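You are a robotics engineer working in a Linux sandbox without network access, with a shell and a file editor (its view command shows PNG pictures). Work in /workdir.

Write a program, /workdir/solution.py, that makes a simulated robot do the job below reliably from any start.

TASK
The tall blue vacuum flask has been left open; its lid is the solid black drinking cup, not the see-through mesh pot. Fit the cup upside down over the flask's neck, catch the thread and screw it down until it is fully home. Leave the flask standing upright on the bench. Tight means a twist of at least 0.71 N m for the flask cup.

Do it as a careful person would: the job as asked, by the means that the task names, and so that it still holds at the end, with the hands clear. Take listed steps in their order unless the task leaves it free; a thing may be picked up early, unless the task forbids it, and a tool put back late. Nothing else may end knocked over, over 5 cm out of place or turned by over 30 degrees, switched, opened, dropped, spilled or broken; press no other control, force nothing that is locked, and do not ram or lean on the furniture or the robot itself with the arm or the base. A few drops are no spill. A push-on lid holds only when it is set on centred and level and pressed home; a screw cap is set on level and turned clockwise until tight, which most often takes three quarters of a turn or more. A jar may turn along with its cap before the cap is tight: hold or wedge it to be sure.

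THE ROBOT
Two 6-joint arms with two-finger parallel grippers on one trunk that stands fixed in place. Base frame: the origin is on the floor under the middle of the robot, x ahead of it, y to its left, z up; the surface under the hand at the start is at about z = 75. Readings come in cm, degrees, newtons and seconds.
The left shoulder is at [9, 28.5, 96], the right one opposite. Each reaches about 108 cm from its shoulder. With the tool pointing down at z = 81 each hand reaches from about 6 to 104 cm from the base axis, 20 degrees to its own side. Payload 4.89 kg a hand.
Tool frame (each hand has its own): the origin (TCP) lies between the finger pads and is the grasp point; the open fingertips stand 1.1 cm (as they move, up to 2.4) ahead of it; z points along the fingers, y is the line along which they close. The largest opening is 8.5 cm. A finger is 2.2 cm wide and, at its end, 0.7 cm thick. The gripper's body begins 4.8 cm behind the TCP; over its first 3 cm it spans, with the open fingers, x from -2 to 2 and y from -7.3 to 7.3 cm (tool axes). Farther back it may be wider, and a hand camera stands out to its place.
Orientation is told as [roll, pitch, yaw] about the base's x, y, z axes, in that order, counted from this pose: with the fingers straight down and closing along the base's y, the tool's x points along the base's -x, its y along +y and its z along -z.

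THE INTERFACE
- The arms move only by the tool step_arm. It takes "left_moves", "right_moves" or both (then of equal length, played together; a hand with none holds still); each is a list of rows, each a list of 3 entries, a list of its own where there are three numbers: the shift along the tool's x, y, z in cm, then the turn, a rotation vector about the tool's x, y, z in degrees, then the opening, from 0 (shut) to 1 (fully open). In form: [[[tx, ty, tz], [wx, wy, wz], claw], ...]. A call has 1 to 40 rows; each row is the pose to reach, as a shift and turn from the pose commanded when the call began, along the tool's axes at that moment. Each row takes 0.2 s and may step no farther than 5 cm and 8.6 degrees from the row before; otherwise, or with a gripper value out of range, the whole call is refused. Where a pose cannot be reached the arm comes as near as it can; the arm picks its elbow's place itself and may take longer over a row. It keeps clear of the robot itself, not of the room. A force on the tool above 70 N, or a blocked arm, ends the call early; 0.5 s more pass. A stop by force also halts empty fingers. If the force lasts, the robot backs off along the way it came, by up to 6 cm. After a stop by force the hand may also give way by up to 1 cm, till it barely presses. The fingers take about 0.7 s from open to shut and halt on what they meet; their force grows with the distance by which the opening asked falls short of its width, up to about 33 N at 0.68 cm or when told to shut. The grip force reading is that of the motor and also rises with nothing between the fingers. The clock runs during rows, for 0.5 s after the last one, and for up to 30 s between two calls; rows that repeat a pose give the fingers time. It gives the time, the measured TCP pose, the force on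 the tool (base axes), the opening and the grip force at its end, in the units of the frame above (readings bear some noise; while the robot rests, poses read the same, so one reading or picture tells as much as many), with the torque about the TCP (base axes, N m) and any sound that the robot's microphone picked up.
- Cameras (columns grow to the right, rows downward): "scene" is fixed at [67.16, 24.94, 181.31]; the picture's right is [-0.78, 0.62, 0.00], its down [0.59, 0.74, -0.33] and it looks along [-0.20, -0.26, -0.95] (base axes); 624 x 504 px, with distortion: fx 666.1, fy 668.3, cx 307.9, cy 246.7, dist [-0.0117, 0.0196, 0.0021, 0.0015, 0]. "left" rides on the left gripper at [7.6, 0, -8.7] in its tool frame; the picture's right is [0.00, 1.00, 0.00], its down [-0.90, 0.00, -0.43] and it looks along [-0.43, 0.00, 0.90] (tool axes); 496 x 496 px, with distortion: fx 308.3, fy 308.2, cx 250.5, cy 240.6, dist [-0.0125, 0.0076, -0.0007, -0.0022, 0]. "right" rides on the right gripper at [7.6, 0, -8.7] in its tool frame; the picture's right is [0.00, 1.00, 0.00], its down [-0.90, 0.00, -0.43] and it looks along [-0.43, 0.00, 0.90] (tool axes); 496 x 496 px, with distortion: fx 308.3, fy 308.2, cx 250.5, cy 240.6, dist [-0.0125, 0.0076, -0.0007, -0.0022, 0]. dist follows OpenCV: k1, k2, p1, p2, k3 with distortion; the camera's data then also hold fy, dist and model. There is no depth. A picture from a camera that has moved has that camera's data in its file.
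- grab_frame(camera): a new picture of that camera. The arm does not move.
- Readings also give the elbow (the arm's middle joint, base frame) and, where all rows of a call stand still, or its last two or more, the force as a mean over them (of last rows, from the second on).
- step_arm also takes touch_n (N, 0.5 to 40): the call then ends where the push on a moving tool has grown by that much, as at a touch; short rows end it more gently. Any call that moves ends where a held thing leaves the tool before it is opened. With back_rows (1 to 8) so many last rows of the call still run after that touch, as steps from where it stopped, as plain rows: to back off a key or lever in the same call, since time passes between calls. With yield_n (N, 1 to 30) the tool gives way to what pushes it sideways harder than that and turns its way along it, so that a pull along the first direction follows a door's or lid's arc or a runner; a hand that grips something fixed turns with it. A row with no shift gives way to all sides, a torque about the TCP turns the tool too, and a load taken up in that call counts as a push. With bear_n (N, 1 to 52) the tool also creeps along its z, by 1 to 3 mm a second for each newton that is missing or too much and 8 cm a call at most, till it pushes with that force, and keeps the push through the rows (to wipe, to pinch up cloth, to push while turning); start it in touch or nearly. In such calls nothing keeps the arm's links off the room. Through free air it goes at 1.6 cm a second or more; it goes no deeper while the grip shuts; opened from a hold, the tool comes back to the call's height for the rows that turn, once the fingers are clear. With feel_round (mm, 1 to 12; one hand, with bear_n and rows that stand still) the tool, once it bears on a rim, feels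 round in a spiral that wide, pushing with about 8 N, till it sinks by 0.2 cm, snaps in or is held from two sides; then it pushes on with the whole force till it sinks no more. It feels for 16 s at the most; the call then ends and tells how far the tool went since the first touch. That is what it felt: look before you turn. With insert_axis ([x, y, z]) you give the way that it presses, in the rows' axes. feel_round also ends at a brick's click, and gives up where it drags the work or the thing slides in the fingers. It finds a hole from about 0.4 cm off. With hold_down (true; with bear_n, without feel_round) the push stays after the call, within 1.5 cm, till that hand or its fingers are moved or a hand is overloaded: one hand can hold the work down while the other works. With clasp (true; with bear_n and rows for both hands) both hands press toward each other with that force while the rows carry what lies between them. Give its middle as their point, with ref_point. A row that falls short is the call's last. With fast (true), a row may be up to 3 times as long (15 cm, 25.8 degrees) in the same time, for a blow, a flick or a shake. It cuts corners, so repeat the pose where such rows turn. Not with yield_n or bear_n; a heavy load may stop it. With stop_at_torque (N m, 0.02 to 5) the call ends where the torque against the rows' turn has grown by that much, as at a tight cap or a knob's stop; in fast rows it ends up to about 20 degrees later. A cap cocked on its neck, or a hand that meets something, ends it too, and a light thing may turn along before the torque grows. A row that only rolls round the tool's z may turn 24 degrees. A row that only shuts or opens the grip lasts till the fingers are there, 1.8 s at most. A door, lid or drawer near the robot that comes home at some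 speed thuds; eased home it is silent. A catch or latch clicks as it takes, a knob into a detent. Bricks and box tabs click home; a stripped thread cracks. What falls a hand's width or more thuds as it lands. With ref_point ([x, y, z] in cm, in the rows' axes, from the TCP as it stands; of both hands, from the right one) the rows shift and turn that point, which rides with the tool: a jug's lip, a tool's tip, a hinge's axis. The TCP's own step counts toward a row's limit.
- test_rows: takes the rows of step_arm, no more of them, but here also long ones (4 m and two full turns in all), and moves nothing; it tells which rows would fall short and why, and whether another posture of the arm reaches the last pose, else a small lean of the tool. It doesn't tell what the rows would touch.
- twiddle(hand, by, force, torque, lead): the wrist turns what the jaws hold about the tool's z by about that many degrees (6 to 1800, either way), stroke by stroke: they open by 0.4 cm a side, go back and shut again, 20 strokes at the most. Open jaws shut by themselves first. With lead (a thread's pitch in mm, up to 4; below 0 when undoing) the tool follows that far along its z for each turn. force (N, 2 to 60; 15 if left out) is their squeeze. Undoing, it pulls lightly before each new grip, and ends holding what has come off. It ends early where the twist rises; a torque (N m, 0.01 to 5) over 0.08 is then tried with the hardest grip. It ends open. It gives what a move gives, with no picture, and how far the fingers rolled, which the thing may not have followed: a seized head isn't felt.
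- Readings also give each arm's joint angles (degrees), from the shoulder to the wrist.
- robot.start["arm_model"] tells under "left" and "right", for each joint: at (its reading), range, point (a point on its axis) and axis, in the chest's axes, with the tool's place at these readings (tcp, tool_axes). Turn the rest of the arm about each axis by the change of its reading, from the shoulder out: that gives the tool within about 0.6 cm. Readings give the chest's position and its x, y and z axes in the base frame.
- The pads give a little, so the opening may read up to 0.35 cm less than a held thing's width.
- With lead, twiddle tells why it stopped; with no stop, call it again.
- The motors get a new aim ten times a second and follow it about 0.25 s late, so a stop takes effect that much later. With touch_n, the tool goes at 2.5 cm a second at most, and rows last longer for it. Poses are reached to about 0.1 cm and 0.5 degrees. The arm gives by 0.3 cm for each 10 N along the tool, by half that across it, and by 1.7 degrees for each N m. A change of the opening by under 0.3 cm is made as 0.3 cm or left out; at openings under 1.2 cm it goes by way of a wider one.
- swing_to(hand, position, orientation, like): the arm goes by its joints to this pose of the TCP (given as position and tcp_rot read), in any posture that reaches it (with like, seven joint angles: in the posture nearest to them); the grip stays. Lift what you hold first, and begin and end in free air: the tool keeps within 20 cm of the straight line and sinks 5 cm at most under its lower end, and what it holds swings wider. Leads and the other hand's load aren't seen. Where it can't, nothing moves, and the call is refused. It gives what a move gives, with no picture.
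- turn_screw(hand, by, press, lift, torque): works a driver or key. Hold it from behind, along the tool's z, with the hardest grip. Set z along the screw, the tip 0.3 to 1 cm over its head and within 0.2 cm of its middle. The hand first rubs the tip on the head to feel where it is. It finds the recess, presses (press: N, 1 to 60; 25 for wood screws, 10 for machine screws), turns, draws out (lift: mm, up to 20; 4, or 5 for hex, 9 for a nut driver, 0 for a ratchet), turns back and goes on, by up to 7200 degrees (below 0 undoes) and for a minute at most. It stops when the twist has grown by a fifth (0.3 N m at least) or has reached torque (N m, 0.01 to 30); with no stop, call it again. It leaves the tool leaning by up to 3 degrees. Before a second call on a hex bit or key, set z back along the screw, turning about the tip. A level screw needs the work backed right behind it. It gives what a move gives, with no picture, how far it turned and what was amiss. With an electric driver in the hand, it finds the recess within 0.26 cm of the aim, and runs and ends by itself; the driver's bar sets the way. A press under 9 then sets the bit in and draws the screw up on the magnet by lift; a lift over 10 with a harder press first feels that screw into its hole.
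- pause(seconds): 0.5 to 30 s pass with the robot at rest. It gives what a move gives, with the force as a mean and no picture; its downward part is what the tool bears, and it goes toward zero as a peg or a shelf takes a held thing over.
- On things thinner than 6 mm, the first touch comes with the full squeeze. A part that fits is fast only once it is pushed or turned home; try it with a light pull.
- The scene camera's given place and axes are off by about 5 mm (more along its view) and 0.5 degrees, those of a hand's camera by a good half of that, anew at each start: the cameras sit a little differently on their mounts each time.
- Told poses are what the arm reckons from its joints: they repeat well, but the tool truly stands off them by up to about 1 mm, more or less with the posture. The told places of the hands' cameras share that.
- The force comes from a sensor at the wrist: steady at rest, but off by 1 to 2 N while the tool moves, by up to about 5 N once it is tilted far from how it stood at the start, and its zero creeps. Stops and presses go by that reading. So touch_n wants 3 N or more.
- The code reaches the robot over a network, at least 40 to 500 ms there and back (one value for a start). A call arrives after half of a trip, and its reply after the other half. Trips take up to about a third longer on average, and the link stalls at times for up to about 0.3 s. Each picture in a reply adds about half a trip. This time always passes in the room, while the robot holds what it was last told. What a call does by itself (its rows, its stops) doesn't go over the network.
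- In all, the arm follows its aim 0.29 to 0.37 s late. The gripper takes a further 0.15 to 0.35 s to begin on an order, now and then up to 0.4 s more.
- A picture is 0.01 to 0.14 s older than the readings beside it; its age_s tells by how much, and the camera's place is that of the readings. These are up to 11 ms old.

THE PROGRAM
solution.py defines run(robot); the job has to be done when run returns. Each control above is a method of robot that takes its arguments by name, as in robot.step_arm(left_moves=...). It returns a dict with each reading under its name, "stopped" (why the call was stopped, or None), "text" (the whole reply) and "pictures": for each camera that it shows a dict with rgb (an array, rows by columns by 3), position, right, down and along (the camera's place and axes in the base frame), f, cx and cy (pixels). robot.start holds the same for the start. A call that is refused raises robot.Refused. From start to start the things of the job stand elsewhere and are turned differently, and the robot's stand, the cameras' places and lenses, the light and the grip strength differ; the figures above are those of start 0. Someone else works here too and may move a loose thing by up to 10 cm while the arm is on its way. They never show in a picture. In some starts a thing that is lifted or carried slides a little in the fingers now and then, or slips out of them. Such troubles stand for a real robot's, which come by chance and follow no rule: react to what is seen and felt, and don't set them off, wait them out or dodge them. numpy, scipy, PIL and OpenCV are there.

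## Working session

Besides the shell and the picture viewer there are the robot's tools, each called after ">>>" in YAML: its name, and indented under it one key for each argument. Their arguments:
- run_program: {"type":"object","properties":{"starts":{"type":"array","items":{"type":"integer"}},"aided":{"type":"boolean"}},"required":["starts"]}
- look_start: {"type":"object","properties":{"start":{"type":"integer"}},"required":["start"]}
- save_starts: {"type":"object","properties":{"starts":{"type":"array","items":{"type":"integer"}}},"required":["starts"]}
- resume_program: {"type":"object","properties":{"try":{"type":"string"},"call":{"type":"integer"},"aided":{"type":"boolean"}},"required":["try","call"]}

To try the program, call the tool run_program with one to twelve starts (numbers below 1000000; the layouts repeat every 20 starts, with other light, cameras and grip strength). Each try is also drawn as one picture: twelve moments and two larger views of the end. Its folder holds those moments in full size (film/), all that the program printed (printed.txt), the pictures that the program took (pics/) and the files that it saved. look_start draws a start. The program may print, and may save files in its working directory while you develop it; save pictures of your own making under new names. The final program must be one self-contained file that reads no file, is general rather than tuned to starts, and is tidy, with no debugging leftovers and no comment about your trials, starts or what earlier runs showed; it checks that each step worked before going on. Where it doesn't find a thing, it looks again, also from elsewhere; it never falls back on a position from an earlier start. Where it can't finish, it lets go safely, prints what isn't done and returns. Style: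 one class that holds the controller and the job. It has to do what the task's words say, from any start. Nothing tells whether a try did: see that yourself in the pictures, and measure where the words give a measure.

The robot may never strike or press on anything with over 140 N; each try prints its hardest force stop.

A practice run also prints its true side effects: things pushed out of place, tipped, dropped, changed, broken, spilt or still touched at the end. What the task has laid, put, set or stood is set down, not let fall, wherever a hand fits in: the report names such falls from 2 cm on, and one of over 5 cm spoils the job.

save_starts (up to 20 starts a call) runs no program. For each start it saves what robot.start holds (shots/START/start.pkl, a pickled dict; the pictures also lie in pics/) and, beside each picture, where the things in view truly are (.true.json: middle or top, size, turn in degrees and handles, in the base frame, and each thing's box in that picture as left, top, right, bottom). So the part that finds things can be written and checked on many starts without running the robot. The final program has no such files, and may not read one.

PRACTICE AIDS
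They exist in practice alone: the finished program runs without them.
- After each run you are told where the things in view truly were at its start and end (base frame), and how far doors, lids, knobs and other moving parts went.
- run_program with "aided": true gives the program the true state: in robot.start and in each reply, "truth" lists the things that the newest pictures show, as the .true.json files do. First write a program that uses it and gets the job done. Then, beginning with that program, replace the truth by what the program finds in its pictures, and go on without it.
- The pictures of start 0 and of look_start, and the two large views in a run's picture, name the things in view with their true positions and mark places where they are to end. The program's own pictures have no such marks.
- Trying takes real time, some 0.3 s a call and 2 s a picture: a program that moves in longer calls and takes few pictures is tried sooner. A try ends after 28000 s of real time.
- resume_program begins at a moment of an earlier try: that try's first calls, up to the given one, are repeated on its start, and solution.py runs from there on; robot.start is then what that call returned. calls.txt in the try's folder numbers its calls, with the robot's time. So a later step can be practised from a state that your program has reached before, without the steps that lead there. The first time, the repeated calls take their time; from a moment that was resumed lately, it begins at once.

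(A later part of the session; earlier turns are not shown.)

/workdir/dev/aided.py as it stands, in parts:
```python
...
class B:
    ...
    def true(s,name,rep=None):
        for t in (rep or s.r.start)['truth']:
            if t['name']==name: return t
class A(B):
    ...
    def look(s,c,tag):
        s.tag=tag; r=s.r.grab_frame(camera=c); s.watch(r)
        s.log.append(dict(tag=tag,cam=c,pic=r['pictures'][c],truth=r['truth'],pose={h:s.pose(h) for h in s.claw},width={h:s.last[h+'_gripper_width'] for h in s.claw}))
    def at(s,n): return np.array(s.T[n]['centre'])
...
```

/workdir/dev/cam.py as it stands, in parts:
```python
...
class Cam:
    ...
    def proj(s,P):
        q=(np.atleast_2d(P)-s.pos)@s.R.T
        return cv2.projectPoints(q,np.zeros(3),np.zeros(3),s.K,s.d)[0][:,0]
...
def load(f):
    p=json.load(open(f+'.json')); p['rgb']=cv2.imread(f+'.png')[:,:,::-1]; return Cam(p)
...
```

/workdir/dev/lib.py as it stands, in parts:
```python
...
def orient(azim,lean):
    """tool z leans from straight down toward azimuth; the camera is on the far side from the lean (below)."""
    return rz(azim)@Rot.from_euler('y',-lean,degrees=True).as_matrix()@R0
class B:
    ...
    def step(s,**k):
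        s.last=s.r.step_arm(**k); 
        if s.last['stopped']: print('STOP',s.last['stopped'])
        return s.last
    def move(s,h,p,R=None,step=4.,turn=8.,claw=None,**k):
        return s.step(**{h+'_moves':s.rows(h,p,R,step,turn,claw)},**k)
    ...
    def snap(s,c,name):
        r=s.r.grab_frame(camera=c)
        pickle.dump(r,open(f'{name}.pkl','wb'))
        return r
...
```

>>> run_program:
  starts: [1,2,3,4,5,6,7,8,9,13]
  aided: true

```text
start 1: the program ran to its end; ended at 71 s after 47 calls; force stops 0; side effects: flask is still touched; flask/cap is still touched; picture: runs/008_start1/film.png
truly, at the start (base frame, cm): vacuum flask middle [65.1, 18.0, 87.6], turned -90.0 degrees; rubber stamp middle [46.0, 42.0, 78.9], turned -100.0 degrees; ink pad middle [50.0, 30.0, 75.8], turned -90.0 degrees; pen pot middle [48.0, 14.0, 79.9], turned 90.0 degrees; packing carton back flap middle [57.5, -25.6, 86.8], turned to 4.0 degrees (shut -90.0, open 60.0)
truly, at the end (base frame, cm): vacuum flask middle [63.6, 16.5, 87.7], turned -90.0 degrees; flask cup middle [61.3, 4.8, 97.2], turned 34.0 degrees; white tub lid middle [80.0, 10.0, 82.9], turned 90.0 degrees; pen pot middle [48.0, 14.0, 79.9], turned 90.0 degrees; packing carton right flap middle [67.3, -11.4, 86.3], turned to 5.0 degrees (shut -90.0, open 60.0); white parts tub middle [80.0, 10.0, 79.0], turned 90.0 degrees; marker pen middle [68.0, 34.0, 75.9], turned 110.0 degrees; ink pad middle [50.0, 30.0, 75.8], turned -90.0 degrees; packing carton back flap middle [57.5, -25.6, 86.8], turned to 4.0 degrees (shut -90.0, open 60.0); rubber stamp middle [46.0, 42.0, 78.9], turned -100.0 degrees; packing carton front flap middle [78.7, -24.4, 86.7], turned to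 6.0 degrees (shut -90.0, open 60.0); packing carton middle [68.0, -25.0, 78.1], turned 93.0 degrees; mug middle [74.0, 56.0, 79.7], turned -130.0 degrees; job card middle [50.0, 56.0, 75.0], turned -94.0 degrees
truly, parts that move: packing carton back flap turns from -90 (shut) to 60 (open) degrees: 4 at the start, 4 to 4 on the way, 4 at the end; packing carton right flap turns from -90 (shut) to 60 (open) degrees: 5 at the start, 5 to 5 on the way, 5 at the end; packing carton left flap turns from -90 (shut) to 60 (open) degrees: 7 at the start, 7 to 7 on the way, 7 at the end; packing carton front flap turns from -90 (shut) to 60 (open) degrees: 6 at the start, 6 to 6 on the way, 6 at the end
lw 7.33 26.5
MOVED Lheld 27.8 vacuum flask [65.1, 18.0, 87.7] [65.1, 18.0, 88.4] 0 L [65.16, 18.4, 90.75] R [44.99, -25.03, 118.01]
MOVED Lheld 29.1 vacuum flask [65.1, 18.0, 88.4] [63.6, 16.4, 88.5] 0 L [63.64, 16.79, 90.81] R [44.99, -25.04, 118.01]
MOVED Lheld 31.4 vacuum flask [63.6, 16.4, 88.5] [63.6, 16.5, 87.7] 0 L [63.63, 16.86, 90.01] R [44.98, -25.04, 118.01]
 left t 31.4 [63.63, 16.86, 90.01] [0.5, -80.0, -100.6] F [-1.2, -1.8, -6.0] T [-0.09, 0.04, 0.19] w 7.33 26.2 q [-11.0, 38.7, 0.0, 92.7, 67.6, 23.2, -155.8]
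{'name': 'vacuum flask', 'centre': [63.6, 16.5, 87.7], 'size': [7.6, 7.6, 25.3], 'yaw': -90.0, 'tilt': 0, 'foot_top_z': [75.0, 100.3]}
yaw -90 4.0
INHAND grip [-0.1 -0.1  0.8] 1 [59.9, -2.1, 105.1] 7.2
z [61.44, 4.84, 98.05]

start 2: the program ran to its end; ended at 59 s after 44 calls; force stops 0; side effects: flask is still touched; flask/cap is still touched; picture: runs/008_start2/film.png
truly, at the start (base frame, cm): vacuum flask middle [57.4, 12.9, 87.6], turned 53.0 degrees; packing carton right flap middle [62.3, -16.4, 86.3], turned to 5.0 degrees (shut -90.0, open 60.0); packing carton back flap middle [52.5, -30.6, 86.8], turned to 4.0 degrees (shut -90.0, open 60.0); flask cup middle [55.0, -7.0, 78.3], turned 90.0 degrees; pen pot middle [43.0, 9.0, 79.9], turned 90.0 degrees; rubber stamp middle [41.0, 37.0, 78.9], turned -100.0 degrees; ink pad middle [45.0, 25.0, 75.8], turned -90.0 degrees; marker pen middle [63.0, 29.0, 75.9], turned 110.0 degrees
truly, at the end (base frame, cm): vacuum flask middle [57.4, 12.9, 87.6], turned 53.0 degrees; flask cup middle [56.2, 0.5, 97.6], turned 34.0 degrees; pen pot middle [43.0, 9.0, 79.9], turned 90.0 degrees; white tub lid middle [75.0, 5.0, 82.9], turned 90.0 degrees; packing carton right flap middle [62.3, -16.4, 86.3], turned to 5.0 degrees (shut -90.0, open 60.0); marker pen middle [63.0, 29.0, 75.9], turned 110.0 degrees; white parts tub middle [75.0, 5.0, 79.0], turned 90.0 degrees; ink pad middle [45.0, 25.0, 75.8], turned -90.0 degrees; rubber stamp middle [41.0, 37.0, 78.9], turned -100.0 degrees; packing carton back flap middle [52.5, -30.6, 86.8], turned to 4.0 degrees (shut -90.0, open 60.0); packing carton front flap middle [73.7, -29.4, 86.7], turned to 6.0 degrees (shut -90.0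, open 60.0); packing carton middle [63.0, -30.0, 78.1], turned 93.0 degrees; wiping cloth middle [86.8, 35.2, 75.1], its own corners [[99.3, 25.4, 75.1], [96.8, 47.0, 75.1], [75.0, 44.6, 75.1], [77.4, 23.0, 75.1]], 100% lying open; job card middle [45.0, 51.0, 75.0], turned -94.0 degrees
truly, parts that move: packing carton right flap turns from -90 (shut) to 60 (open) degrees: 5 at the start, 5 to 5 on the way, 5 at the end; packing carton back flap turns from -90 (shut) to 60 (open) degrees: 4 at the start, 4 to 4 on the way, 4 at the end; packing carton left flap turns from -90 (shut) to 60 (open) degrees: 7 at the start, 7 to 7 on the way, 7 at the end; packing carton front flap turns from -90 (shut) to 60 (open) degrees: 6 at the start, 6 to 6 on the way, 6 at the end
lw 7.2 21.6
yaw -90 4.0
z [56.15, 0.55, 98.08]

start 3: the program ran to its end; ended at 61 s after 44 calls; force stops 0; side effects: flask is still touched; flask/cap is still touched; picture: runs/008_start3/film.png
truly, at the start (base frame, cm): vacuum flask middle [63.2, 14.4, 87.6], turned 161.0 degrees; packing carton back flap middle [52.5, -25.6, 86.8], turned to 4.0 degrees (shut -90.0, open 60.0); packing carton right flap middle [62.3, -11.4, 86.3], turned to 5.0 degrees (shut -90.0, open 60.0); rubber stamp middle [41.0, 42.0, 78.9], turned -100.0 degrees
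truly, at the end (base frame, cm): vacuum flask middle [63.2, 14.4, 87.6], turned 161.0 degrees; flask cup middle [58.1, 4.0, 97.6], turned 35.0 degrees; white tub lid middle [75.0, 10.0, 82.9], turned 90.0 degrees; white parts tub middle [75.0, 10.0, 79.0], turned 90.0 degrees; packing carton right flap middle [62.3, -11.4, 86.3], turned to 5.0 degrees (shut -90.0, open 60.0); pen pot middle [43.0, 14.0, 79.9], turned 90.0 degrees; marker pen middle [63.0, 34.0, 75.9], turned 110.0 degrees; ink pad middle [45.0, 30.0, 75.8], turned -90.0 degrees; packing carton back flap middle [52.5, -25.6, 86.8], turned to 4.0 degrees (shut -90.0, open 60.0); packing carton front flap middle [73.7, -24.4, 86.7], turned to 6.0 degrees (shut -90.0, open 60.0); packing carton middle [63.0, -25.0, 78.1], turned 93.0 degrees; rubber stamp middle [41.0, 42.0, 78.9], turned -100.0 degrees; wiping cloth middle [86.8, 40.2, 75.1], its own corners [[99.3, 30.4, 75.1], [96.8, 52.0, 75.1], [75.0, 49.6, 75.1], [77.4, 28.0, 75.1]], 100% lying open; mug middle [69.0, 56.0, 79.7], turned -130.0 degrees
truly, parts that move: packing carton back flap turns from -90 (shut) to 60 (open) degrees: 4 at the start, 4 to 4 on the way, 4 at the end; packing carton right flap turns from -90 (shut) to 60 (open) degrees: 5 at the start, 5 to 5 on the way, 5 at the end; packing carton left flap turns from -90 (shut) to 60 (open) degrees: 7 at the start, 7 to 7 on the way, 7 at the end; packing carton front flap turns from -90 (shut) to 60 (open) degrees: 6 at the start, 6 to 6 on the way, 6 at the end
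lw 7.28 26.7
yaw -90 4.0
z [58.11, 4.03, 98.06]

start 4: the program ran to its end; ended at 60 s after 44 calls; force stops 0; side effects: flask is still touched; flask/cap is still touched; picture: runs/008_start4/film.png
truly, at the start (base frame, cm): vacuum flask middle [60.2, 7.6, 87.6], turned -31.0 degrees; packing carton back flap middle [57.5, -30.6, 86.8], turned to 4.0 degrees (shut -90.0, open 60.0); packing carton right flap middle [67.3, -16.4, 86.3], turned to 5.0 degrees (shut -90.0, open 60.0); rubber stamp middle [46.0, 37.0, 78.9], turned -100.0 degrees; ink pad middle [50.0, 25.0, 75.8], turned -90.0 degrees; pen pot middle [48.0, 9.0, 79.9], turned 90.0 degrees; packing carton left flap middle [68.7, -43.8, 86.3], turned to 7.0 degrees (shut -90.0, open 60.0); packing carton front flap middle [78.7, -29.4, 86.7], turned to 6.0 degrees (shut -90.0, open 60.0); marker pen middle [68.0, 29.0, 75.9], turned 110.0 degrees; flask cup middle [60.0, -7.0, 78.3], turned 90.0 degrees
truly, at the end (base frame, cm): vacuum flask middle [60.2, 7.6, 87.7], turned -31.0 degrees; flask cup middle [60.2, 7.6, 98.6], turned -100.0 degrees; pen pot middle [48.0, 9.0, 79.9], turned 90.0 degrees; white tub lid middle [80.0, 5.0, 82.9], turned 90.0 degrees; white parts tub middle [80.0, 5.0, 79.0], turned 90.0 degrees; ink pad middle [50.0, 25.0, 75.8], turned -90.0 degrees; packing carton right flap middle [67.3, -16.4, 86.3], turned to 5.0 degrees (shut -90.0, open 60.0); marker pen middle [68.0, 29.0, 75.9], turned 110.0 degrees; rubber stamp middle [46.0, 37.0, 78.9], turned -100.0 degrees; packing carton back flap middle [57.5, -30.6, 86.8], turned to 4.0 degrees (shut -90.0, open 60.0); packing carton middle [68.0, -30.0, 78.1], turned 93.0 degrees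; packing carton front flap middle [78.7, -29.4, 86.7], turned to 6.0 degrees (shut -90.0, open 60.0); wiping cloth middle [91.8, 35.2, 75.1], its own corners [[104.3, 25.4, 75.1], [101.8, 47.0, 75.1], [80.0, 44.6, 75.1], [82.4, 23.0, 75.1]], 100% lying open
truly, parts that move: packing carton back flap turns from -90 (shut) to 60 (open) degrees: 4 at the start, 4 to 4 on the way, 4 at the end; packing carton right flap turns from -90 (shut) to 60 (open) degrees: 5 at the start, 5 to 5 on the way, 5 at the end; packing carton left flap turns from -90 (shut) to 60 (open) degrees: 7 at the start, 7 to 7 on the way, 7 at the end; packing carton front flap turns from -90 (shut) to 60 (open) degrees: 6 at the start, 6 to 6 on the way, 6 at the end
lw 7.31 43.2
yaw -50 3.6
z [60.21, 7.6, 99.18]

start 5: the program ran to its end; ended at 54 s after 44 calls; force stops 0; side effects: flask is still touched; flask/cap is still touched; picture: runs/008_start5/film.png
truly, at the start (base frame, cm): vacuum flask middle [57.3, 12.0, 87.6], turned 130.0 degrees; packing carton right flap middle [62.3, -16.4, 86.3], turned to 5.0 degrees (shut -90.0, open 60.0); packing carton back flap middle [52.5, -30.6, 86.8], turned to 4.0 degrees (shut -90.0, open 60.0); flask cup middle [55.0, -7.0, 78.3], turned 90.0 degrees; pen pot middle [43.0, 9.0, 79.9], turned 90.0 degrees
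truly, at the end (base frame, cm): vacuum flask middle [57.3, 12.0, 87.7], turned 130.0 degrees; flask cup middle [56.0, 0.1, 97.5], turned 33.0 degrees; pen pot middle [43.0, 9.0, 79.9], turned 90.0 degrees; white tub lid middle [75.0, 5.0, 82.9], turned 90.0 degrees; packing carton right flap middle [62.3, -16.4, 86.3], turned to 5.0 degrees (shut -90.0, open 60.0); white parts tub middle [75.0, 5.0, 79.0], turned 90.0 degrees; marker pen middle [63.0, 29.0, 75.9], turned 110.0 degrees; ink pad middle [45.0, 25.0, 75.8], turned -90.0 degrees; rubber stamp middle [41.0, 37.0, 78.9], turned -100.0 degrees; packing carton back flap middle [52.5, -30.6, 86.8], turned to 4.0 degrees (shut -90.0, open 60.0); packing carton front flap middle [73.7, -29.4, 86.7], turned to 6.0 degrees (shut -90.0, open 60.0); packing carton middle [63.0, -30.0, 78.1], turned 93.0 degrees; job card middle [45.0, 51.0, 75.0], turned -94.0 degrees
truly, parts that move: packing carton right flap turns from -90 (shut) to 60 (open) degrees: 5 at the start, 5 to 5 on the way, 5 at the end; packing carton back flap turns from -90 (shut) to 60 (open) degrees: 4 at the start, 4 to 4 on the way, 4 at the end; packing carton left flap turns from -90 (shut) to 60 (open) degrees: 7 at the start, 7 to 7 on the way, 7 at the end; packing carton front flap turns from -90 (shut) to 60 (open) degrees: 6 at the start, 6 to 6 on the way, 6 at the end
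lw 7.2 24.6
yaw -90 4.0
z [56.05, 0.14, 98.0]

start 6: the program ran to its end; ended at 52 s after 44 calls; force stops 0; side effects: flask is still touched; flask/cap is still touched; picture: runs/008_start6/film.png
truly, at the start (base frame, cm): vacuum flask middle [54.4, 15.5, 87.6], turned 174.0 degrees; packing carton right flap middle [57.3, -16.4, 86.3], turned to 5.0 degrees (shut -90.0, open 60.0); packing carton back flap middle [47.5, -30.6, 86.8], turned to 4.0 degrees (shut -90.0, open 60.0); packing carton front flap middle [68.7, -29.4, 86.7], turned to 6.0 degrees (shut -90.0, open 60.0); flask cup middle [50.0, -7.0, 78.3], turned 90.0 degrees; white tub lid middle [70.0, 5.0, 82.9], turned 90.0 degrees; packing carton middle [58.0, -30.0, 78.1], turned 93.0 degrees; packing carton left flap middle [58.7, -43.8, 86.3], turned to 7.0 degrees (shut -90.0, open 60.0); white parts tub middle [70.0, 5.0, 79.0], turned 90.0 degrees
truly, at the end (base frame, cm): vacuum flask middle [54.4, 15.5, 87.6], turned 174.0 degrees; flask cup middle [51.8, 1.1, 97.5], turned 35.0 degrees; white tub lid middle [70.0, 5.0, 82.9], turned 90.0 degrees; pen pot middle [38.0, 9.0, 79.9], turned 90.0 degrees; packing carton right flap middle [57.3, -16.4, 86.3], turned to 5.0 degrees (shut -90.0, open 60.0); white parts tub middle [70.0, 5.0, 79.0], turned 90.0 degrees; ink pad middle [40.0, 25.0, 75.8], turned -90.0 degrees; rubber stamp middle [36.0, 37.0, 78.9], turned -100.0 degrees; packing carton back flap middle [47.5, -30.6, 86.8], turned to 4.0 degrees (shut -90.0, open 60.0); packing carton front flap middle [68.7, -29.4, 86.7], turned to 6.0 degrees (shut -90.0, open 60.0); packing carton middle [58.0, -30.0, 78.1], turned 93.0 degrees
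truly, parts that move: packing carton right flap turns from -90 (shut) to 60 (open) degrees: 5 at the start, 5 to 5 on the way, 5 at the end; packing carton back flap turns from -90 (shut) to 60 (open) degrees: 4 at the start, 4 to 4 on the way, 4 at the end; packing carton front flap turns from -90 (shut) to 60 (open) degrees: 6 at the start, 6 to 6 on the way, 6 at the end; packing carton left flap turns from -90 (shut) to 60 (open) degrees: 7 at the start, 7 to 7 on the way, 7 at the end
lw 7.32 42.0
yaw -90 4.0
z [51.81, 1.09, 97.98]

start 7: the program ran to its end; ended at 70 s after 47 calls; force stops 0; side effects: flask was pushed out of place; flask is still touched; flask/cap is still touched; picture: runs/008_start7/film.png
truly, at the start (base frame, cm): vacuum flask middle [77.4, 18.7, 87.6], turned 175.0 degrees; packing carton back flap middle [57.5, -30.6, 86.8], turned to 4.0 degrees (shut -90.0, open 60.0); packing carton right flap middle [67.3, -16.4, 86.3], turned to 5.0 degrees (shut -90.0, open 60.0); flask cup middle [60.0, -7.0, 78.3], turned 90.0 degrees; pen pot middle [48.0, 9.0, 79.9], turned 90.0 degrees
truly, at the end (base frame, cm): vacuum flask middle [69.0, 12.6, 88.0], turned 171.0 degrees; flask cup middle [63.8, 0.8, 97.1], turned 31.0 degrees; white tub lid middle [80.0, 5.0, 82.9], turned 90.0 degrees; white parts tub middle [80.0, 5.0, 79.0], turned 90.0 degrees; packing carton right flap middle [67.3, -16.4, 86.3], turned to 5.0 degrees (shut -90.0, open 60.0); marker pen middle [68.0, 29.0, 75.9], turned 110.0 degrees; pen pot middle [48.0, 9.0, 79.9], turned 90.0 degrees; ink pad middle [50.0, 25.0, 75.8], turned -90.0 degrees; packing carton back flap middle [57.5, -30.6, 86.8], turned to 4.0 degrees (shut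 -90.0, open 60.0); packing carton front flap middle [78.7, -29.4, 86.7], turned to 6.0 degrees (shut -90.0, open 60.0); rubber stamp middle [46.0, 37.0, 78.9], turned -100.0 degrees; wiping cloth middle [91.8, 35.2, 75.1], its own corners [[104.3, 25.4, 75.1], [101.8, 47.0, 75.1], [80.0, 44.6, 75.1], [82.4, 23.0, 75.1]], 100% lying open; packing carton middle [68.0, -30.0, 78.1], turned 93.0 degrees; mug middle [74.0, 51.0, 79.7], turned -130.0 degrees
truly, parts that move: packing carton back flap turns from -90 (shut) to 60 (open) degrees: 4 at the start, 4 to 4 on the way, 4 at the end; packing carton right flap turns from -90 (shut) to 60 (open) degrees: 5 at the start, 5 to 5 on the way, 5 at the end; packing carton left flap turns from -90 (shut) to 60 (open) degrees: 7 at the start, 7 to 7 on the way, 7 at the end; packing carton front flap turns from -90 (shut) to 60 (open) degrees: 6 at the start, 6 to 6 on the way, 6 at the end
lw 7.33 38.2
MOVED Lheld 26.9 vacuum flask [77.4, 18.7, 87.6] [77.4, 18.7, 88.4] 0 L [77.46, 19.12, 90.8] R [44.97, -24.97, 118.03]
MOVED Lheld 30.0 vacuum flask [77.4, 18.7, 88.4] [69.2, 12.6, 88.0] 16 L [68.7, 11.61, 91.01] R [44.96, -24.98, 118.03]
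 left t 31.4 [68.72, 11.6, 91.02] [6.8, -79.7, -106.8] F [2.2, 0.7, -5.1] T [-0.78, -0.22, 0.01] w 7.45 38.9 q [-5.6, 42.8, 0.0, 84.2, 71.3, 18.4, -148.3]
{'name': 'vacuum flask', 'centre': [69.2, 12.6, 88.0], 'size': [7.6, 7.6, 25.3], 'yaw': 171.0, 'tilt': 16, 'foot_top_z': [74.5, 101.5]}
yaw -90 4.0
INHAND lifted [0.1 0.1 1. ] 1 [63.8, 0.8, 104.7] 7.2
z [63.71, 0.79, 98.04]

start 8: the program ran to its end; ended at 55 s after 44 calls; force stops 0; side effects: flask is still touched; flask/cap is still touched; picture: runs/008_start8/film.png
truly, at the start (base frame, cm): vacuum flask middle [58.6, 20.2, 87.6], turned 99.0 degrees; packing carton right flap middle [62.3, -11.4, 86.3], turned to 5.0 degrees (shut -90.0, open 60.0); packing carton back flap middle [52.5, -25.6, 86.8], turned to 4.0 degrees (shut -90.0, open 60.0); flask cup middle [55.0, -2.0, 78.3], turned 90.0 degrees; rubber stamp middle [41.0, 42.0, 78.9], turned -100.0 degrees; pen pot middle [43.0, 14.0, 79.9], turned 90.0 degrees; ink pad middle [45.0, 30.0, 75.8], turned -90.0 degrees; packing carton front flap middle [73.7, -24.4, 86.7], turned to 6.0 degrees (shut -90.0, open 60.0)
truly, at the end (base frame, cm): vacuum flask middle [58.6, 20.2, 87.7], turned 99.0 degrees; flask cup middle [56.5, 5.8, 97.6], turned 37.0 degrees; marker pen middle [63.0, 34.0, 75.9], turned 110.0 degrees; pen pot middle [43.0, 14.0, 79.9], turned 90.0 degrees; white tub lid middle [75.0, 10.0, 82.9], turned 90.0 degrees; packing carton right flap middle [62.3, -11.4, 86.3], turned to 5.0 degrees (shut -90.0, open 60.0); white parts tub middle [75.0, 10.0, 79.0], turned 90.0 degrees; ink pad middle [45.0, 30.0, 75.8], turned -90.0 degrees; rubber stamp middle [41.0, 42.0, 78.9], turned -100.0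 degrees; packing carton back flap middle [52.5, -25.6, 86.8], turned to 4.0 degrees (shut -90.0, open 60.0); packing carton front flap middle [73.7, -24.4, 86.7], turned to 6.0 degrees (shut -90.0, open 60.0); packing carton middle [63.0, -25.0, 78.1], turned 93.0 degrees; job card middle [45.0, 56.0, 75.0], turned -94.0 degrees
truly, parts that move: packing carton right flap turns from -90 (shut) to 60 (open) degrees: 5 at the start, 5 to 5 on the way, 5 at the end; packing carton back flap turns from -90 (shut) to 60 (open) degrees: 4 at the start, 4 to 4 on the way, 4 at the end; packing carton front flap turns from -90 (shut) to 60 (open) degrees: 6 at the start, 6 to 6 on the way, 6 at the end; packing carton left flap turns from -90 (shut) to 60 (open) degrees: 7 at the start, 7 to 7 on the way, 7 at the end
lw 7.33 38.1
yaw -90 4.0
z [56.38, 5.78, 98.06]

start 9: the program ran to its end; ended at 58 s after 44 calls; force stops 0; side effects: flask is still touched; flask/cap is still touched; picture: runs/008_start9/film.png
truly, at the start (base frame, cm): vacuum flask middle [54.4, 4.8, 87.6], turned -76.0 degrees; packing carton right flap middle [62.3, -16.4, 86.3], turned to 5.0 degrees (shut -90.0, open 60.0); packing carton back flap middle [52.5, -30.6, 86.8], turned to 4.0 degrees (shut -90.0, open 60.0); packing carton front flap middle [73.7, -29.4, 86.7], turned to 6.0 degrees (shut -90.0, open 60.0); flask cup middle [55.0, -7.0, 78.3], turned 90.0 degrees; marker pen middle [63.0, 29.0, 75.9], turned 110.0 degrees; packing carton left flap middle [63.7, -43.8, 86.3], turned to 7.0 degrees (shut -90.0, open 60.0); packing carton middle [63.0, -30.0, 78.1], turned 93.0 degrees; white tub lid middle [75.0, 5.0, 82.9], turned 90.0 degrees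; mug middle [69.0, 51.0, 79.7], turned -130.0 degrees; rubber stamp middle [41.0, 37.0, 78.9], turned -100.0 degrees; ink pad middle [45.0, 25.0, 75.8], turned -90.0 degrees; pen pot middle [43.0, 9.0, 79.9], turned 90.0 degrees
truly, at the end (base frame, cm): vacuum flask middle [54.4, 4.8, 87.7], turned -76.0 degrees; flask cup middle [54.4, 4.8, 98.6], turned 163.0 degrees; pen pot middle [43.0, 9.0, 79.9], turned 90.0 degrees; white tub lid middle [75.0, 5.0, 82.9], turned 90.0 degrees; packing carton right flap middle [62.3, -16.4, 86.3], turned to 5.0 degrees (shut -90.0, open 60.0); white parts tub middle [75.0, 5.0, 79.0], turned 90.0 degrees; ink pad middle [45.0, 25.0, 75.8], turned -90.0 degrees; marker pen middle [63.0, 29.0, 75.9], turned 110.0 degrees; packing carton back flap middle [52.5, -30.6, 86.8], turned to 4.0 degrees (shut -90.0, open 60.0); rubber stamp middle [41.0, 37.0, 78.9], turned -100.0 degrees; packing carton middle [63.0, -30.0, 78.1], turned 93.0 degrees; packing carton front flap middle [73.7, -29.4, 86.7], turned to 6.0 degrees (shut -90.0, open 60.0)
truly, parts that move: packing carton right flap turns from -90 (shut) to 60 (open) degrees: 5 at the start, 5 to 5 on the way, 5 at the end; packing carton back flap turns from -90 (shut) to 60 (open) degrees: 4 at the start, 4 to 4 on the way, 4 at the end; packing carton front flap turns from -90 (shut) to 60 (open) degrees: 6 at the start, 6 to 6 on the way, 6 at the end; packing carton left flap turns from -90 (shut) to 60 (open) degrees: 7 at the start, 7 to 7 on the way, 7 at the end
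lw 7.2 38.4
yaw 50 2.7
z [54.41, 4.81, 99.14]

start 13: the program ran to its end; ended at 73 s after 44 calls; force stops 0; side effects: flask is still touched; flask/cap is still touched; picture: runs/008_start13/film.png
truly, at the start (base frame, cm): vacuum flask middle [53.0, 4.1, 87.6], turned 33.0 degrees; packing carton right flap middle [57.3, -16.4, 86.3], turned to 5.0 degrees (shut -90.0, open 60.0); packing carton back flap middle [47.5, -30.6, 86.8], turned to 4.0 degrees (shut -90.0, open 60.0); packing carton front flap middle [68.7, -29.4, 86.7], turned to 6.0 degrees (shut -90.0, open 60.0); packing carton left flap middle [58.7, -43.8, 86.3], turned to 7.0 degrees (shut -90.0, open 60.0); packing carton middle [58.0, -30.0, 78.1], turned 93.0 degrees; flask cup middle [50.0, -7.0, 78.3], turned 90.0 degrees; pen pot middle [38.0, 9.0, 79.9], turned 90.0 degrees
truly, at the end (base frame, cm): vacuum flask middle [53.0, 4.1, 87.7], turned 32.0 degrees; flask cup middle [53.0, 4.1, 98.6], turned -90.0 degrees; white tub lid middle [70.0, 5.0, 82.9], turned 90.0 degrees; pen pot middle [38.0, 9.0, 79.9], turned 90.0 degrees; white parts tub middle [70.0, 5.0, 79.0], turned 90.0 degrees; packing carton right flap middle [57.3, -16.4, 86.3], turned to 5.0 degrees (shut -90.0, open 60.0); marker pen middle [58.0, 29.0, 75.9], turned 110.0 degrees; ink pad middle [40.0, 25.0, 75.8], turned -90.0 degrees; packing carton back flap middle [47.5, -30.6, 86.8], turned to 4.0 degrees (shut -90.0, open 60.0); packing carton middle [58.0, -30.0, 78.1], turned 93.0 degrees; packing carton front flap middle [68.7, -29.4, 86.7], turned to 6.0 degrees (shut -90.0, open 60.0); rubber stamp middle [36.0, 37.0, 78.9], turned -100.0 degrees; wiping cloth middle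 [81.8, 35.2, 75.1], its own corners [[94.3, 25.4, 75.1], [91.8, 47.0, 75.1], [70.0, 44.6, 75.1], [72.4, 23.0, 75.1]], 100% lying open
truly, parts that move: packing carton right flap turns from -90 (shut) to 60 (open) degrees: 5 at the start, 5 to 5 on the way, 5 at the end; packing carton back flap turns from -90 (shut) to 60 (open) degrees: 4 at the start, 4 to 4 on the way, 4 at the end; packing carton front flap turns from -90 (shut) to 60 (open) degrees: 6 at the start, 6 to 6 on the way, 6 at the end; packing carton left flap turns from -90 (shut) to 60 (open) degrees: 7 at the start, 7 to 7 on the way, 7 at the end
lw 7.29 35.2
yaw -60 2.9
z [53.05, 4.07, 99.06]
```

```bash
cd /workdir; tail -8 runs/008_start2/calls.txt | tr '\n' ';'; cat dev/lib.py | sed "s/if s.last\['stopped'\]: print('STOP',s.last\['stopped'\])//" > solution.py; cat >> solution.py <<'E'
def run(robot):
    b=B(robot); b.claw={'left':0.,'right':0.}; b.last=robot.pause(seconds=.5)
    def tr(tag=''):
        L=b.last
        print(tag,L['right_position'][2],L['right_tcp_rot'][2],L['right_force'][2],'T',L['right_ft_torque'][2],L['left_ft_torque'][2],[(t['yaw']) for t in b.last['truth'] if 'flask' in t['name']],'S' if L['stopped'] else '')
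    print(b.last['right_finger_force'])
    b.move('right',[55,-7,106],orient(30,0)); b.move('right',[57.4,12.9,105.3],orient(170,0)); b.move('right',[57.4,12.9,105],orient(170,0));b.snap('right','a')
    b.move('right',[57.4,12.9,98],step=.5,touch_n=5); tr()
    b.step(right_moves=[[[0,0,0],[0,0,20*i],0] for i in range(1,15)],bear_n=8); tr()
    b.step(right_moves=[[[0,0,0],[0,0,0],1]])
    b.step(right_moves=[[[0,0,0],[0,0,-20*i],1] for i in range(1,14)])
    b.step(right_moves=[[[0,0,0],[0,0,0],0]]); tr()
    b.step(right_moves=[[[0,0,0],[0,0,4*i],0] for i in range(1,40)],bear_n=8,stop_at_torque=.25); tr()
    for k in range(9):
        b.step(right_moves=[[[0,0,0],[0,0,1*i],0] for i in (1,2,3,3,3)]); tr()
    for F in (20,30):
      for k in range(4):
        b.step(right_moves=[[[0,0,0],[0,0,1*i],0] for i in (0,0,0,1,2,3,3,3)],bear_n=F); tr(F)
E
```

```text
37 47.4 s grab_frame;38 50.4 s step_arm;39 50.6 s grab_frame;40 53.1 s step_arm;41 53.3 s grab_frame;42 54.5 s step_arm;43 58.5 s step_arm;44 58.7 s grab_frame;
```

>>> resume_program:
  try: "008_start2"
  call: 39
  aided: true

```text
start 2: the program ran to its end; ended at 119 s after 28 calls; force stops 0; side effects: flask is still touched; flask/cap is still touched; picture: runs/009_start2/film.png
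truly, at the start (base frame, cm): vacuum flask middle [57.4, 12.9, 87.6], turned 53.0 degrees; packing carton right flap middle [62.3, -16.4, 86.3], turned to 5.0 degrees (shut -90.0, open 60.0); packing carton back flap middle [52.5, -30.6, 86.8], turned to 4.0 degrees (shut -90.0, open 60.0); flask cup middle [55.0, -7.0, 78.3], turned 90.0 degrees; pen pot middle [43.0, 9.0, 79.9], turned 90.0 degrees; rubber stamp middle [41.0, 37.0, 78.9], turned -100.0 degrees; ink pad middle [45.0, 25.0, 75.8], turned -90.0 degrees; marker pen middle [63.0, 29.0, 75.9], turned 110.0 degrees
truly, at the end (base frame, cm): vacuum flask middle [57.4, 12.9, 87.6], turned 53.0 degrees; flask cup middle [57.4, 12.9, 98.4], turned -134.0 degrees; pen pot middle [43.0, 9.0, 79.9], turned 90.0 degrees; white tub lid middle [75.0, 5.0, 82.9], turned 90.0 degrees; marker pen middle [63.0, 29.0, 75.9], turned 110.0 degrees; white parts tub middle [75.0, 5.0, 79.0], turned 90.0 degrees; ink pad middle [45.0, 25.0, 75.8], turned -90.0 degrees; packing carton right flap middle [62.3, -16.4, 86.3], turned to 5.0 degrees (shut -90.0, open 60.0); rubber stamp middle [41.0, 37.0, 78.9], turned -100.0 degrees; wiping cloth middle [86.8, 35.2, 75.1], its own corners [[99.3, 25.4, 75.1], [96.8, 47.0, 75.1], [75.0, 44.6, 75.1], [77.4, 23.0, 75.1]], 100% lying open; mug middle [69.0, 51.0, 79.7], turned -130.0 degrees; job card middle [45.0, 51.0, 75.0], turned -94.0 degrees; packing carton back flap middle [52.5, -30.6, 86.8], turned to 4.0 degrees (shut -90.0, open 60.0)
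truly, parts that move: packing carton right flap turns from -90 (shut) to 60 (open) degrees: 5 at the start, 5 to 5 on the way, 5 at the end; packing carton back flap turns from -90 (shut) to 60 (open) degrees: 4 at the start, 4 to 4 on the way, 4 at the end; packing carton left flap turns from -90 (shut) to 60 (open) degrees: 7 at the start, 7 to 7 on the way, 7 at the end; packing carton front flap turns from -90 (shut) to 60 (open) degrees: 6 at the start, 6 to 6 on the way, 6 at the end
21.7
 104.07 169.7 1.0 T 0.01 -0.34 [53.0, -10.0] S
 100.23 -110.3 0.1 T 0.01 -0.44 [53.0, 70.0] 
 100.28 149.9 0.3 T 0.0 -0.39 [53.0, 70.0] 
 100.1 -5.9 8.7 T 0.07 -0.4 [53.0, -86.0] 
 100.1 -8.8 8.2 T 0.06 -0.38 [53.0, -89.0] 
 100.09 -11.9 8.3 T 0.06 -0.36 [53.0, -92.0] 
 100.09 -14.9 8.6 T 0.07 -0.42 [53.0, -95.0] 
 100.09 -17.9 8.5 T 0.06 -0.38 [53.0, -98.0] 
 100.08 -21.0 9.3 T 0.07 -0.47 [53.0, -101.0] 
 100.08 -23.9 8.4 T 0.06 -0.28 [53.0, -104.0] 
 100.08 -27.2 6.8 T 0.06 -0.4 [53.0, -107.0] 
 100.08 -29.8 6.6 T 0.07 -0.41 [53.0, -110.0] 
 100.07 -32.7 6.5 T 0.07 -0.43 [53.0, -113.0] 
20 100.06 -35.9 20.1 T 0.06 -0.51 [53.0, -116.0] 
20 100.05 -38.9 19.7 T 0.07 -0.35 [53.0, -119.0] 
20 100.04 -41.9 20.3 T 0.07 -0.44 [53.0, -122.0] 
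20 100.03 -45.0 19.9 T 0.06 -0.45 [53.0, -125.0] 
30 98.98 -48.0 25.0 T 0.03 -0.48 [53.0, -125.0] 
30 98.42 -50.8 28.9 T 0.06 -0.27 [53.0, -128.0] 
30 98.41 -54.1 30.8 T 0.07 -0.29 [53.0, -131.0] 
30 98.4 -56.9 30.8 T 0.05 -0.46 [53.0, -134.0]
```

```bash
cd /workdir; tail -1 runs/009_start2/calls.txt | tr '\n' ';'; cat dev/lib.py | sed "s/if s.last\['stopped'\]: print('STOP',s.last\['stopped'\])//" > solution.py; cat >> solution.py <<'E'
def run(robot):
    b=B(robot); b.claw={'left':0.,'right':0.}; b.last=robot.pause(seconds=.5)
    def tr(tag=''):
        L=b.last
        print(tag,L['right_position'][2],L['right_tcp_rot'][2],L['right_force'][2],'T',L['right_ft_torque'][2],L['left_ft_torque'][2],[(t['yaw']) for t in b.last['truth'] if 'flask' in t['name']],'S' if L['stopped'] else '')
    b.step(right_moves=[[[0,0,0],[0,0,0],1]])
    b.step(right_moves=[[[0,0,0],[0,0,-20*i],1] for i in range(1,11)]); b.move('right',[57.4,12.9,98.7],claw=1)
    b.step(right_moves=[[[0,0,0],[0,0,0],0]]); tr()
    b.step(right_moves=[[[0,0,0],[0,0,4*i],0] for i in range(1,40)],bear_n=5,stop_at_torque=.25); tr()
    for k in range(9):
        b.step(right_moves=[[[0,0,0],[0,0,1*i],0] for i in (1,2,3,3,3)]); tr()
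    for F in (15,35):
      for k in range(5):
        b.step(right_moves=[[[0,0,0],[0,0,1*i],0] for i in (0,0,0,1,2,3,3,3)],bear_n=F); tr(F)
E
```

```text
67 118.7 s step_arm;
```

>>> resume_program:
  try: "009_start2"
  call: 63
  aided: true

```text
start 2: the program ran to its end; ended at 167 s after 25 calls; force stops 0; side effects: flask is still touched; flask/cap is still touched; picture: runs/010_start2/film.png
truly, at the start (base frame, cm): vacuum flask middle [57.4, 12.9, 87.6], turned 53.0 degrees; packing carton right flap middle [62.3, -16.4, 86.3], turned to 5.0 degrees (shut -90.0, open 60.0); packing carton back flap middle [52.5, -30.6, 86.8], turned to 4.0 degrees (shut -90.0, open 60.0); flask cup middle [55.0, -7.0, 78.3], turned 90.0 degrees; pen pot middle [43.0, 9.0, 79.9], turned 90.0 degrees; rubber stamp middle [41.0, 37.0, 78.9], turned -100.0 degrees; ink pad middle [45.0, 25.0, 75.8], turned -90.0 degrees; marker pen middle [63.0, 29.0, 75.9], turned 110.0 degrees
truly, at the end (base frame, cm): vacuum flask middle [57.5, 13.1, 87.6], turned 36.0 degrees; flask cup middle [57.5, 13.1, 98.2], turned 57.0 degrees; pen pot middle [43.0, 9.0, 79.9], turned 90.0 degrees; white tub lid middle [75.0, 5.0, 82.9], turned 90.0 degrees; marker pen middle [63.0, 29.0, 75.9], turned 110.0 degrees; white parts tub middle [75.0, 5.0, 79.0], turned 90.0 degrees; ink pad middle [45.0, 25.0, 75.8], turned -90.0 degrees; packing carton right flap middle [62.3, -16.4, 86.3], turned to 5.0 degrees (shut -90.0, open 60.0); rubber stamp middle [41.0, 37.0, 78.9], turned -100.0 degrees; wiping cloth middle [86.8, 35.2, 75.1], its own corners [[99.3, 25.4, 75.1], [96.8, 47.0, 75.1], [75.0, 44.6, 75.1], [77.4, 23.0, 75.1]], 100% lying open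; job card middle [45.0, 51.0, 75.0], turned -94.0 degrees; packing carton back flap middle [52.5, -30.6, 86.8], turned to 4.0 degrees (shut -90.0, open 60.0)
truly, parts that move: packing carton right flap turns from -90 (shut) to 60 (open) degrees: 5 at the start, 5 to 5 on the way, 5 at the end; packing carton back flap turns from -90 (shut) to 60 (open) degrees: 4 at the start, 4 to 4 on the way, 4 at the end; packing carton front flap turns from -90 (shut) to 60 (open) degrees: 6 at the start, 6 to 6 on the way, 6 at the end; packing carton left flap turns from -90 (shut) to 60 (open) degrees: 7 at the start, 7 to 7 on the way, 7 at the end
 98.74 154.9 3.0 T 0.0 -0.19 [53.0, -125.0] 
 98.59 12.1 2.8 T -0.45 0.13 [54.0, 92.0] S
 98.59 10.8 0.0 T 0.33 -0.49 [52.0, 91.0] 
 98.59 7.9 0.7 T 0.52 -0.68 [52.0, 88.0] 
 98.58 5.1 0.1 T 0.69 -0.77 [52.0, 85.0] 
 98.58 2.5 1.0 T 0.76 -0.91 [52.0, 83.0] 
 98.58 -0.4 0.1 T 0.96 -1.09 [51.0, 80.0] 
 98.58 -3.2 0.5 T 1.07 -1.27 [51.0, 77.0] 
 98.59 -6.2 0.6 T 1.07 -1.23 [49.0, 74.0] 
 98.59 -9.1 0.8 T 1.04 -1.23 [47.0, 71.0] 
 98.58 -12.5 -0.6 T 0.87 -1.11 [43.0, 68.0] 
15 98.5 -15.3 14.0 T 0.98 -1.06 [42.0, 66.0] 
15 98.41 -18.3 13.8 T 0.94 -1.05 [41.0, 65.0] 
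15 98.31 -21.4 14.6 T 0.91 -1.05 [41.0, 65.0] 
15 98.21 -24.7 14.3 T 0.84 -1.07 [41.0, 65.0] 
15 98.08 -27.7 15.1 T 0.8 -1.02 [41.0, 65.0] 
35 97.92 -30.4 35.6 T 0.95 -1.02 [41.0, 65.0] 
35 97.88 -32.9 36.2 T 1.12 -1.04 [41.0, 64.0] 
35 97.85 -35.7 33.9 T 1.21 -1.04 [39.0, 62.0] 
35 97.82 -38.8 34.0 T 1.2 -1.01 [38.0, 59.0] 
35 97.82 -41.8 35.1 T 1.23 -0.98 [36.0, 57.0]
```

```bash
cd /workdir/dev; cat > data.py <<'E'
import pickle,json,glob,os,numpy as np
def starts():
    for s in sorted(int(x) for x in os.listdir('/workdir/shots')):
        d=pickle.load(open(f'/workdir/shots/{s}/start.pkl','rb')); th={}
        for c in ('scene','left','right'):
            for t in json.load(open(f'/workdir/shots/{s}/pics/000_{c}.true.json'))['things']: th[t['name']]=t
        if 'flask cup' not in th: th['flask cup']={'centre':{1:[60,-2,78.3],3:[55,-2,78.3],14:[60,-12,78.3]}[s%20]}
        yield s,d,th
def logs(pat='008'):
    for f in sorted(glob.glob(f'/workdir/runs/{pat}_start*/log.pkl')):
        yield int(f.split('start')[1].split('/')[0]),pickle.load(open(f,'rb'))
E
cat > b.py <<'E'
from cam import *; from data import *
import matplotlib; matplotlib.use('Agg'); import matplotlib.pyplot as plt
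fig,ax=plt.subplots(1,2,figsize=(14,7))
rng=np.random.default_rng(0)
def samp(c,P):
    im=cv2.GaussianBlur(c.rgb.astype(np.float32),(0,0),1.); uv=c.proj(P).round().astype(int); ok=(uv>=0).all(1)&(uv[:,0]<im.shape[1])&(uv[:,1]<(im.shape[0] if im.shape[1]>500 else 280))
    return im[uv[ok,1],uv[ok,0]]
for s,d,th in starts():
    f=np.array(th['vacuum flask']['centre']); cu=np.array(th['flask cup']['centre'])
    for k,p in d['pictures'].items():
        c=Cam(p); n=40; a=rng.uniform(0,7,n); ring=np.c_[np.cos(a),np.sin(a),0*a]
        for col,P in (('b',f+ring*3.2+np.outer(rng.uniform(-8,5,n),[0,0,1])),('k',cu+ring*rng.uniform(0,2.8,(n,1))+np.outer(rng.uniform(-2,2,n),[0,0,1])),('g',cu*[1,1,0]+[0,0,75]+np.c_[rng.uniform(-25,-7,n),rng.uniform(-15,6,n),0*a]),('c',cu*[1,1,0]+[0,0,75]+np.c_[rng.uniform(7,12,n),rng.uniform(-2,10,n),0*a])):
            v=np.log(samp(c,P)+8)
            ax[0].plot(v[:,0]-v[:,1],v[:,2]-v[:,1],col+'.',ms=2); ax[1].plot(v[:,0]-v[:,1],np.exp(v[:,1])-8,col+'.',ms=2)
ax[0].grid();ax[1].grid(); plt.tight_layout(); plt.savefig('t.png',dpi=80)
E
python3 b.py
```

```text
Traceback (most recent call last):
  File "/workdir/dev/b.py", line 2, in <module>
    import matplotlib; matplotlib.use('Agg'); import matplotlib.pyplot as plt
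    ^^^^^^^^^^^^^^^^^
ModuleNotFoundError: No module named 'matplotlib'
```

View /workdir/dev/t.png

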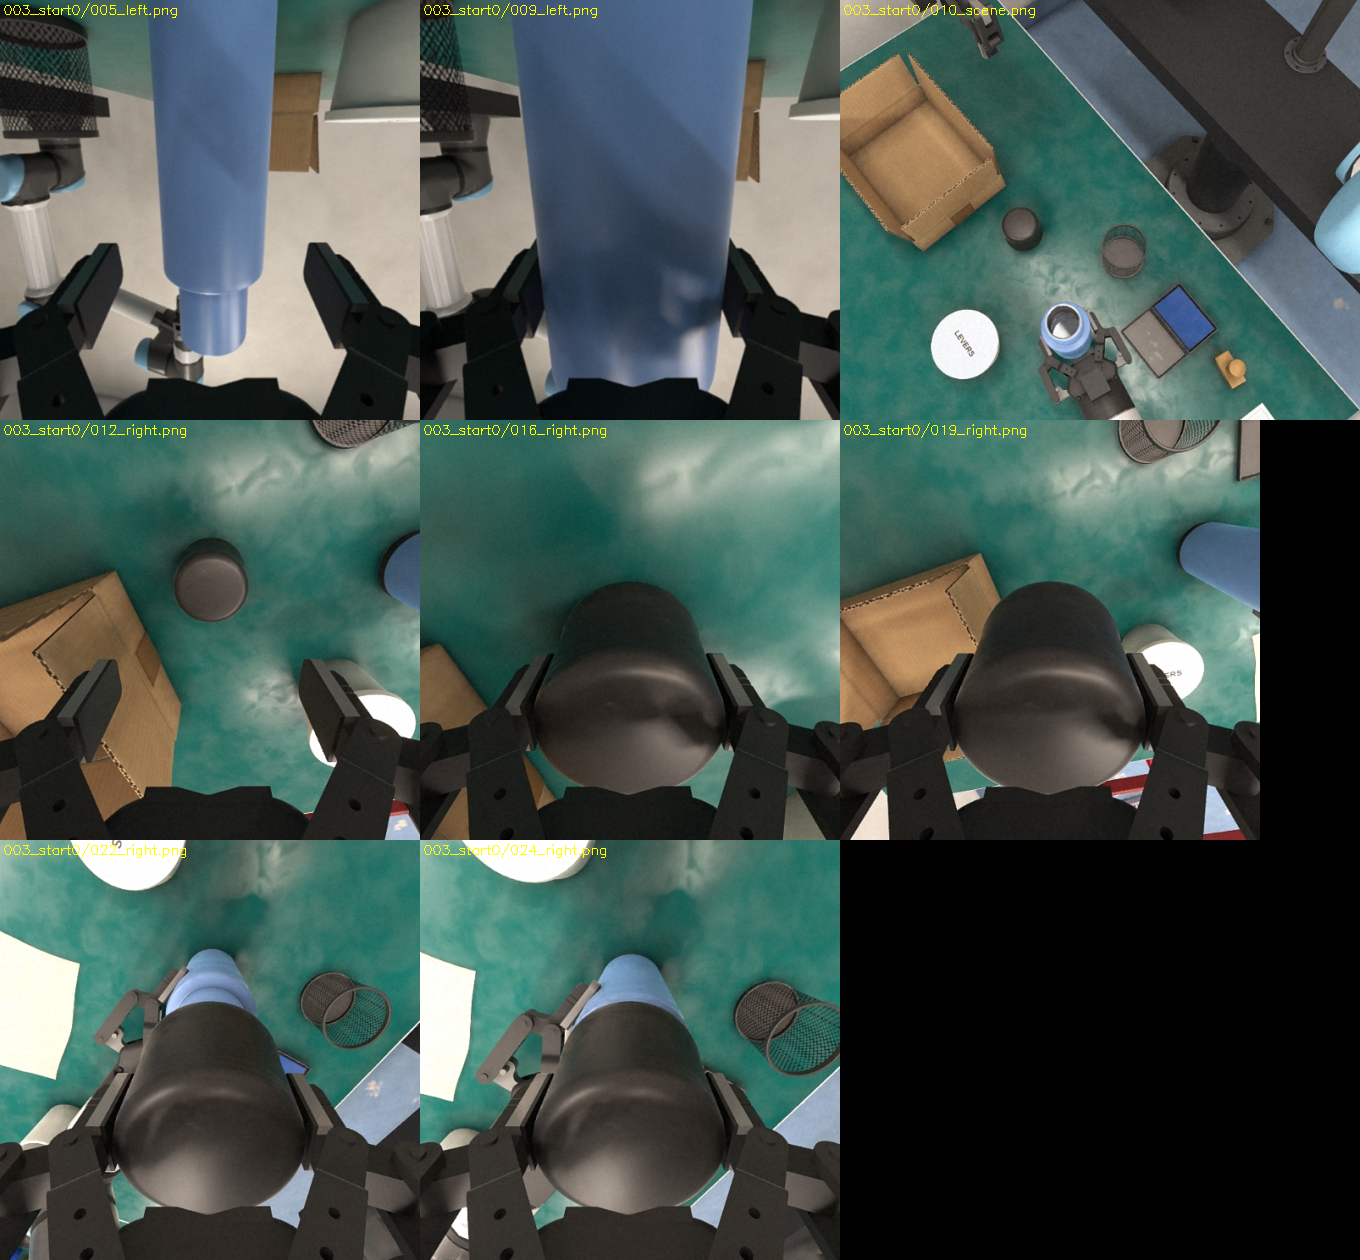

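```bash
cd /workdir/dev; python3 - <<'E'
s=open('b.py').read()
s=s.replace("import matplotlib; matplotlib.use('Agg'); import matplotlib.pyplot as plt\nfig,ax=plt.subplots(1,2,figsize=(14,7))","I=np.full((500,1000,3),255,np.uint8); CO={'b':(255,0,0),'k':(0,0,0),'g':(0,160,0),'c':(200,200,0)}")
s=s[:s.index("            ax[0].plot")]+'''            for q in v:
                x=int((q[0]-q[1]+1.5)*250)
                cv2.circle(I,(x,int(500-(q[2]-q[1]+.4)*400)),1,CO[col],-1); cv2.circle(I,(x+500,int(500-(np.exp(q[1])-8)*2)),1,CO[col],-1)
for a in (-1,-.5,-.25,0,.25):
    for o in (0,500): x=int((a+1.5)*250)+o; cv2.line(I,(x,0),(x,500),(0,0,255)); cv2.putText(I,str(a),(x,12),0,.4,(0,0,255))
for a in (-.2,0,.2,.4,.6): y=int(500-(a+.4)*400); cv2.line(I,(0,y),(500,y),(0,0,255)); cv2.putText(I,str(a),(0,y),0,.4,(0,0,255))
for a in (50,100,150,200): y=500-2*a; cv2.line(I,(500,y),(1000,y),(0,0,255)); cv2.putText(I,str(a),(500,y),0,.4,(0,0,255))
cv2.imwrite('t.png',I)
'''
open('b.py','w').write(s)
E
python3 b.py
```

```text
(no output)
```

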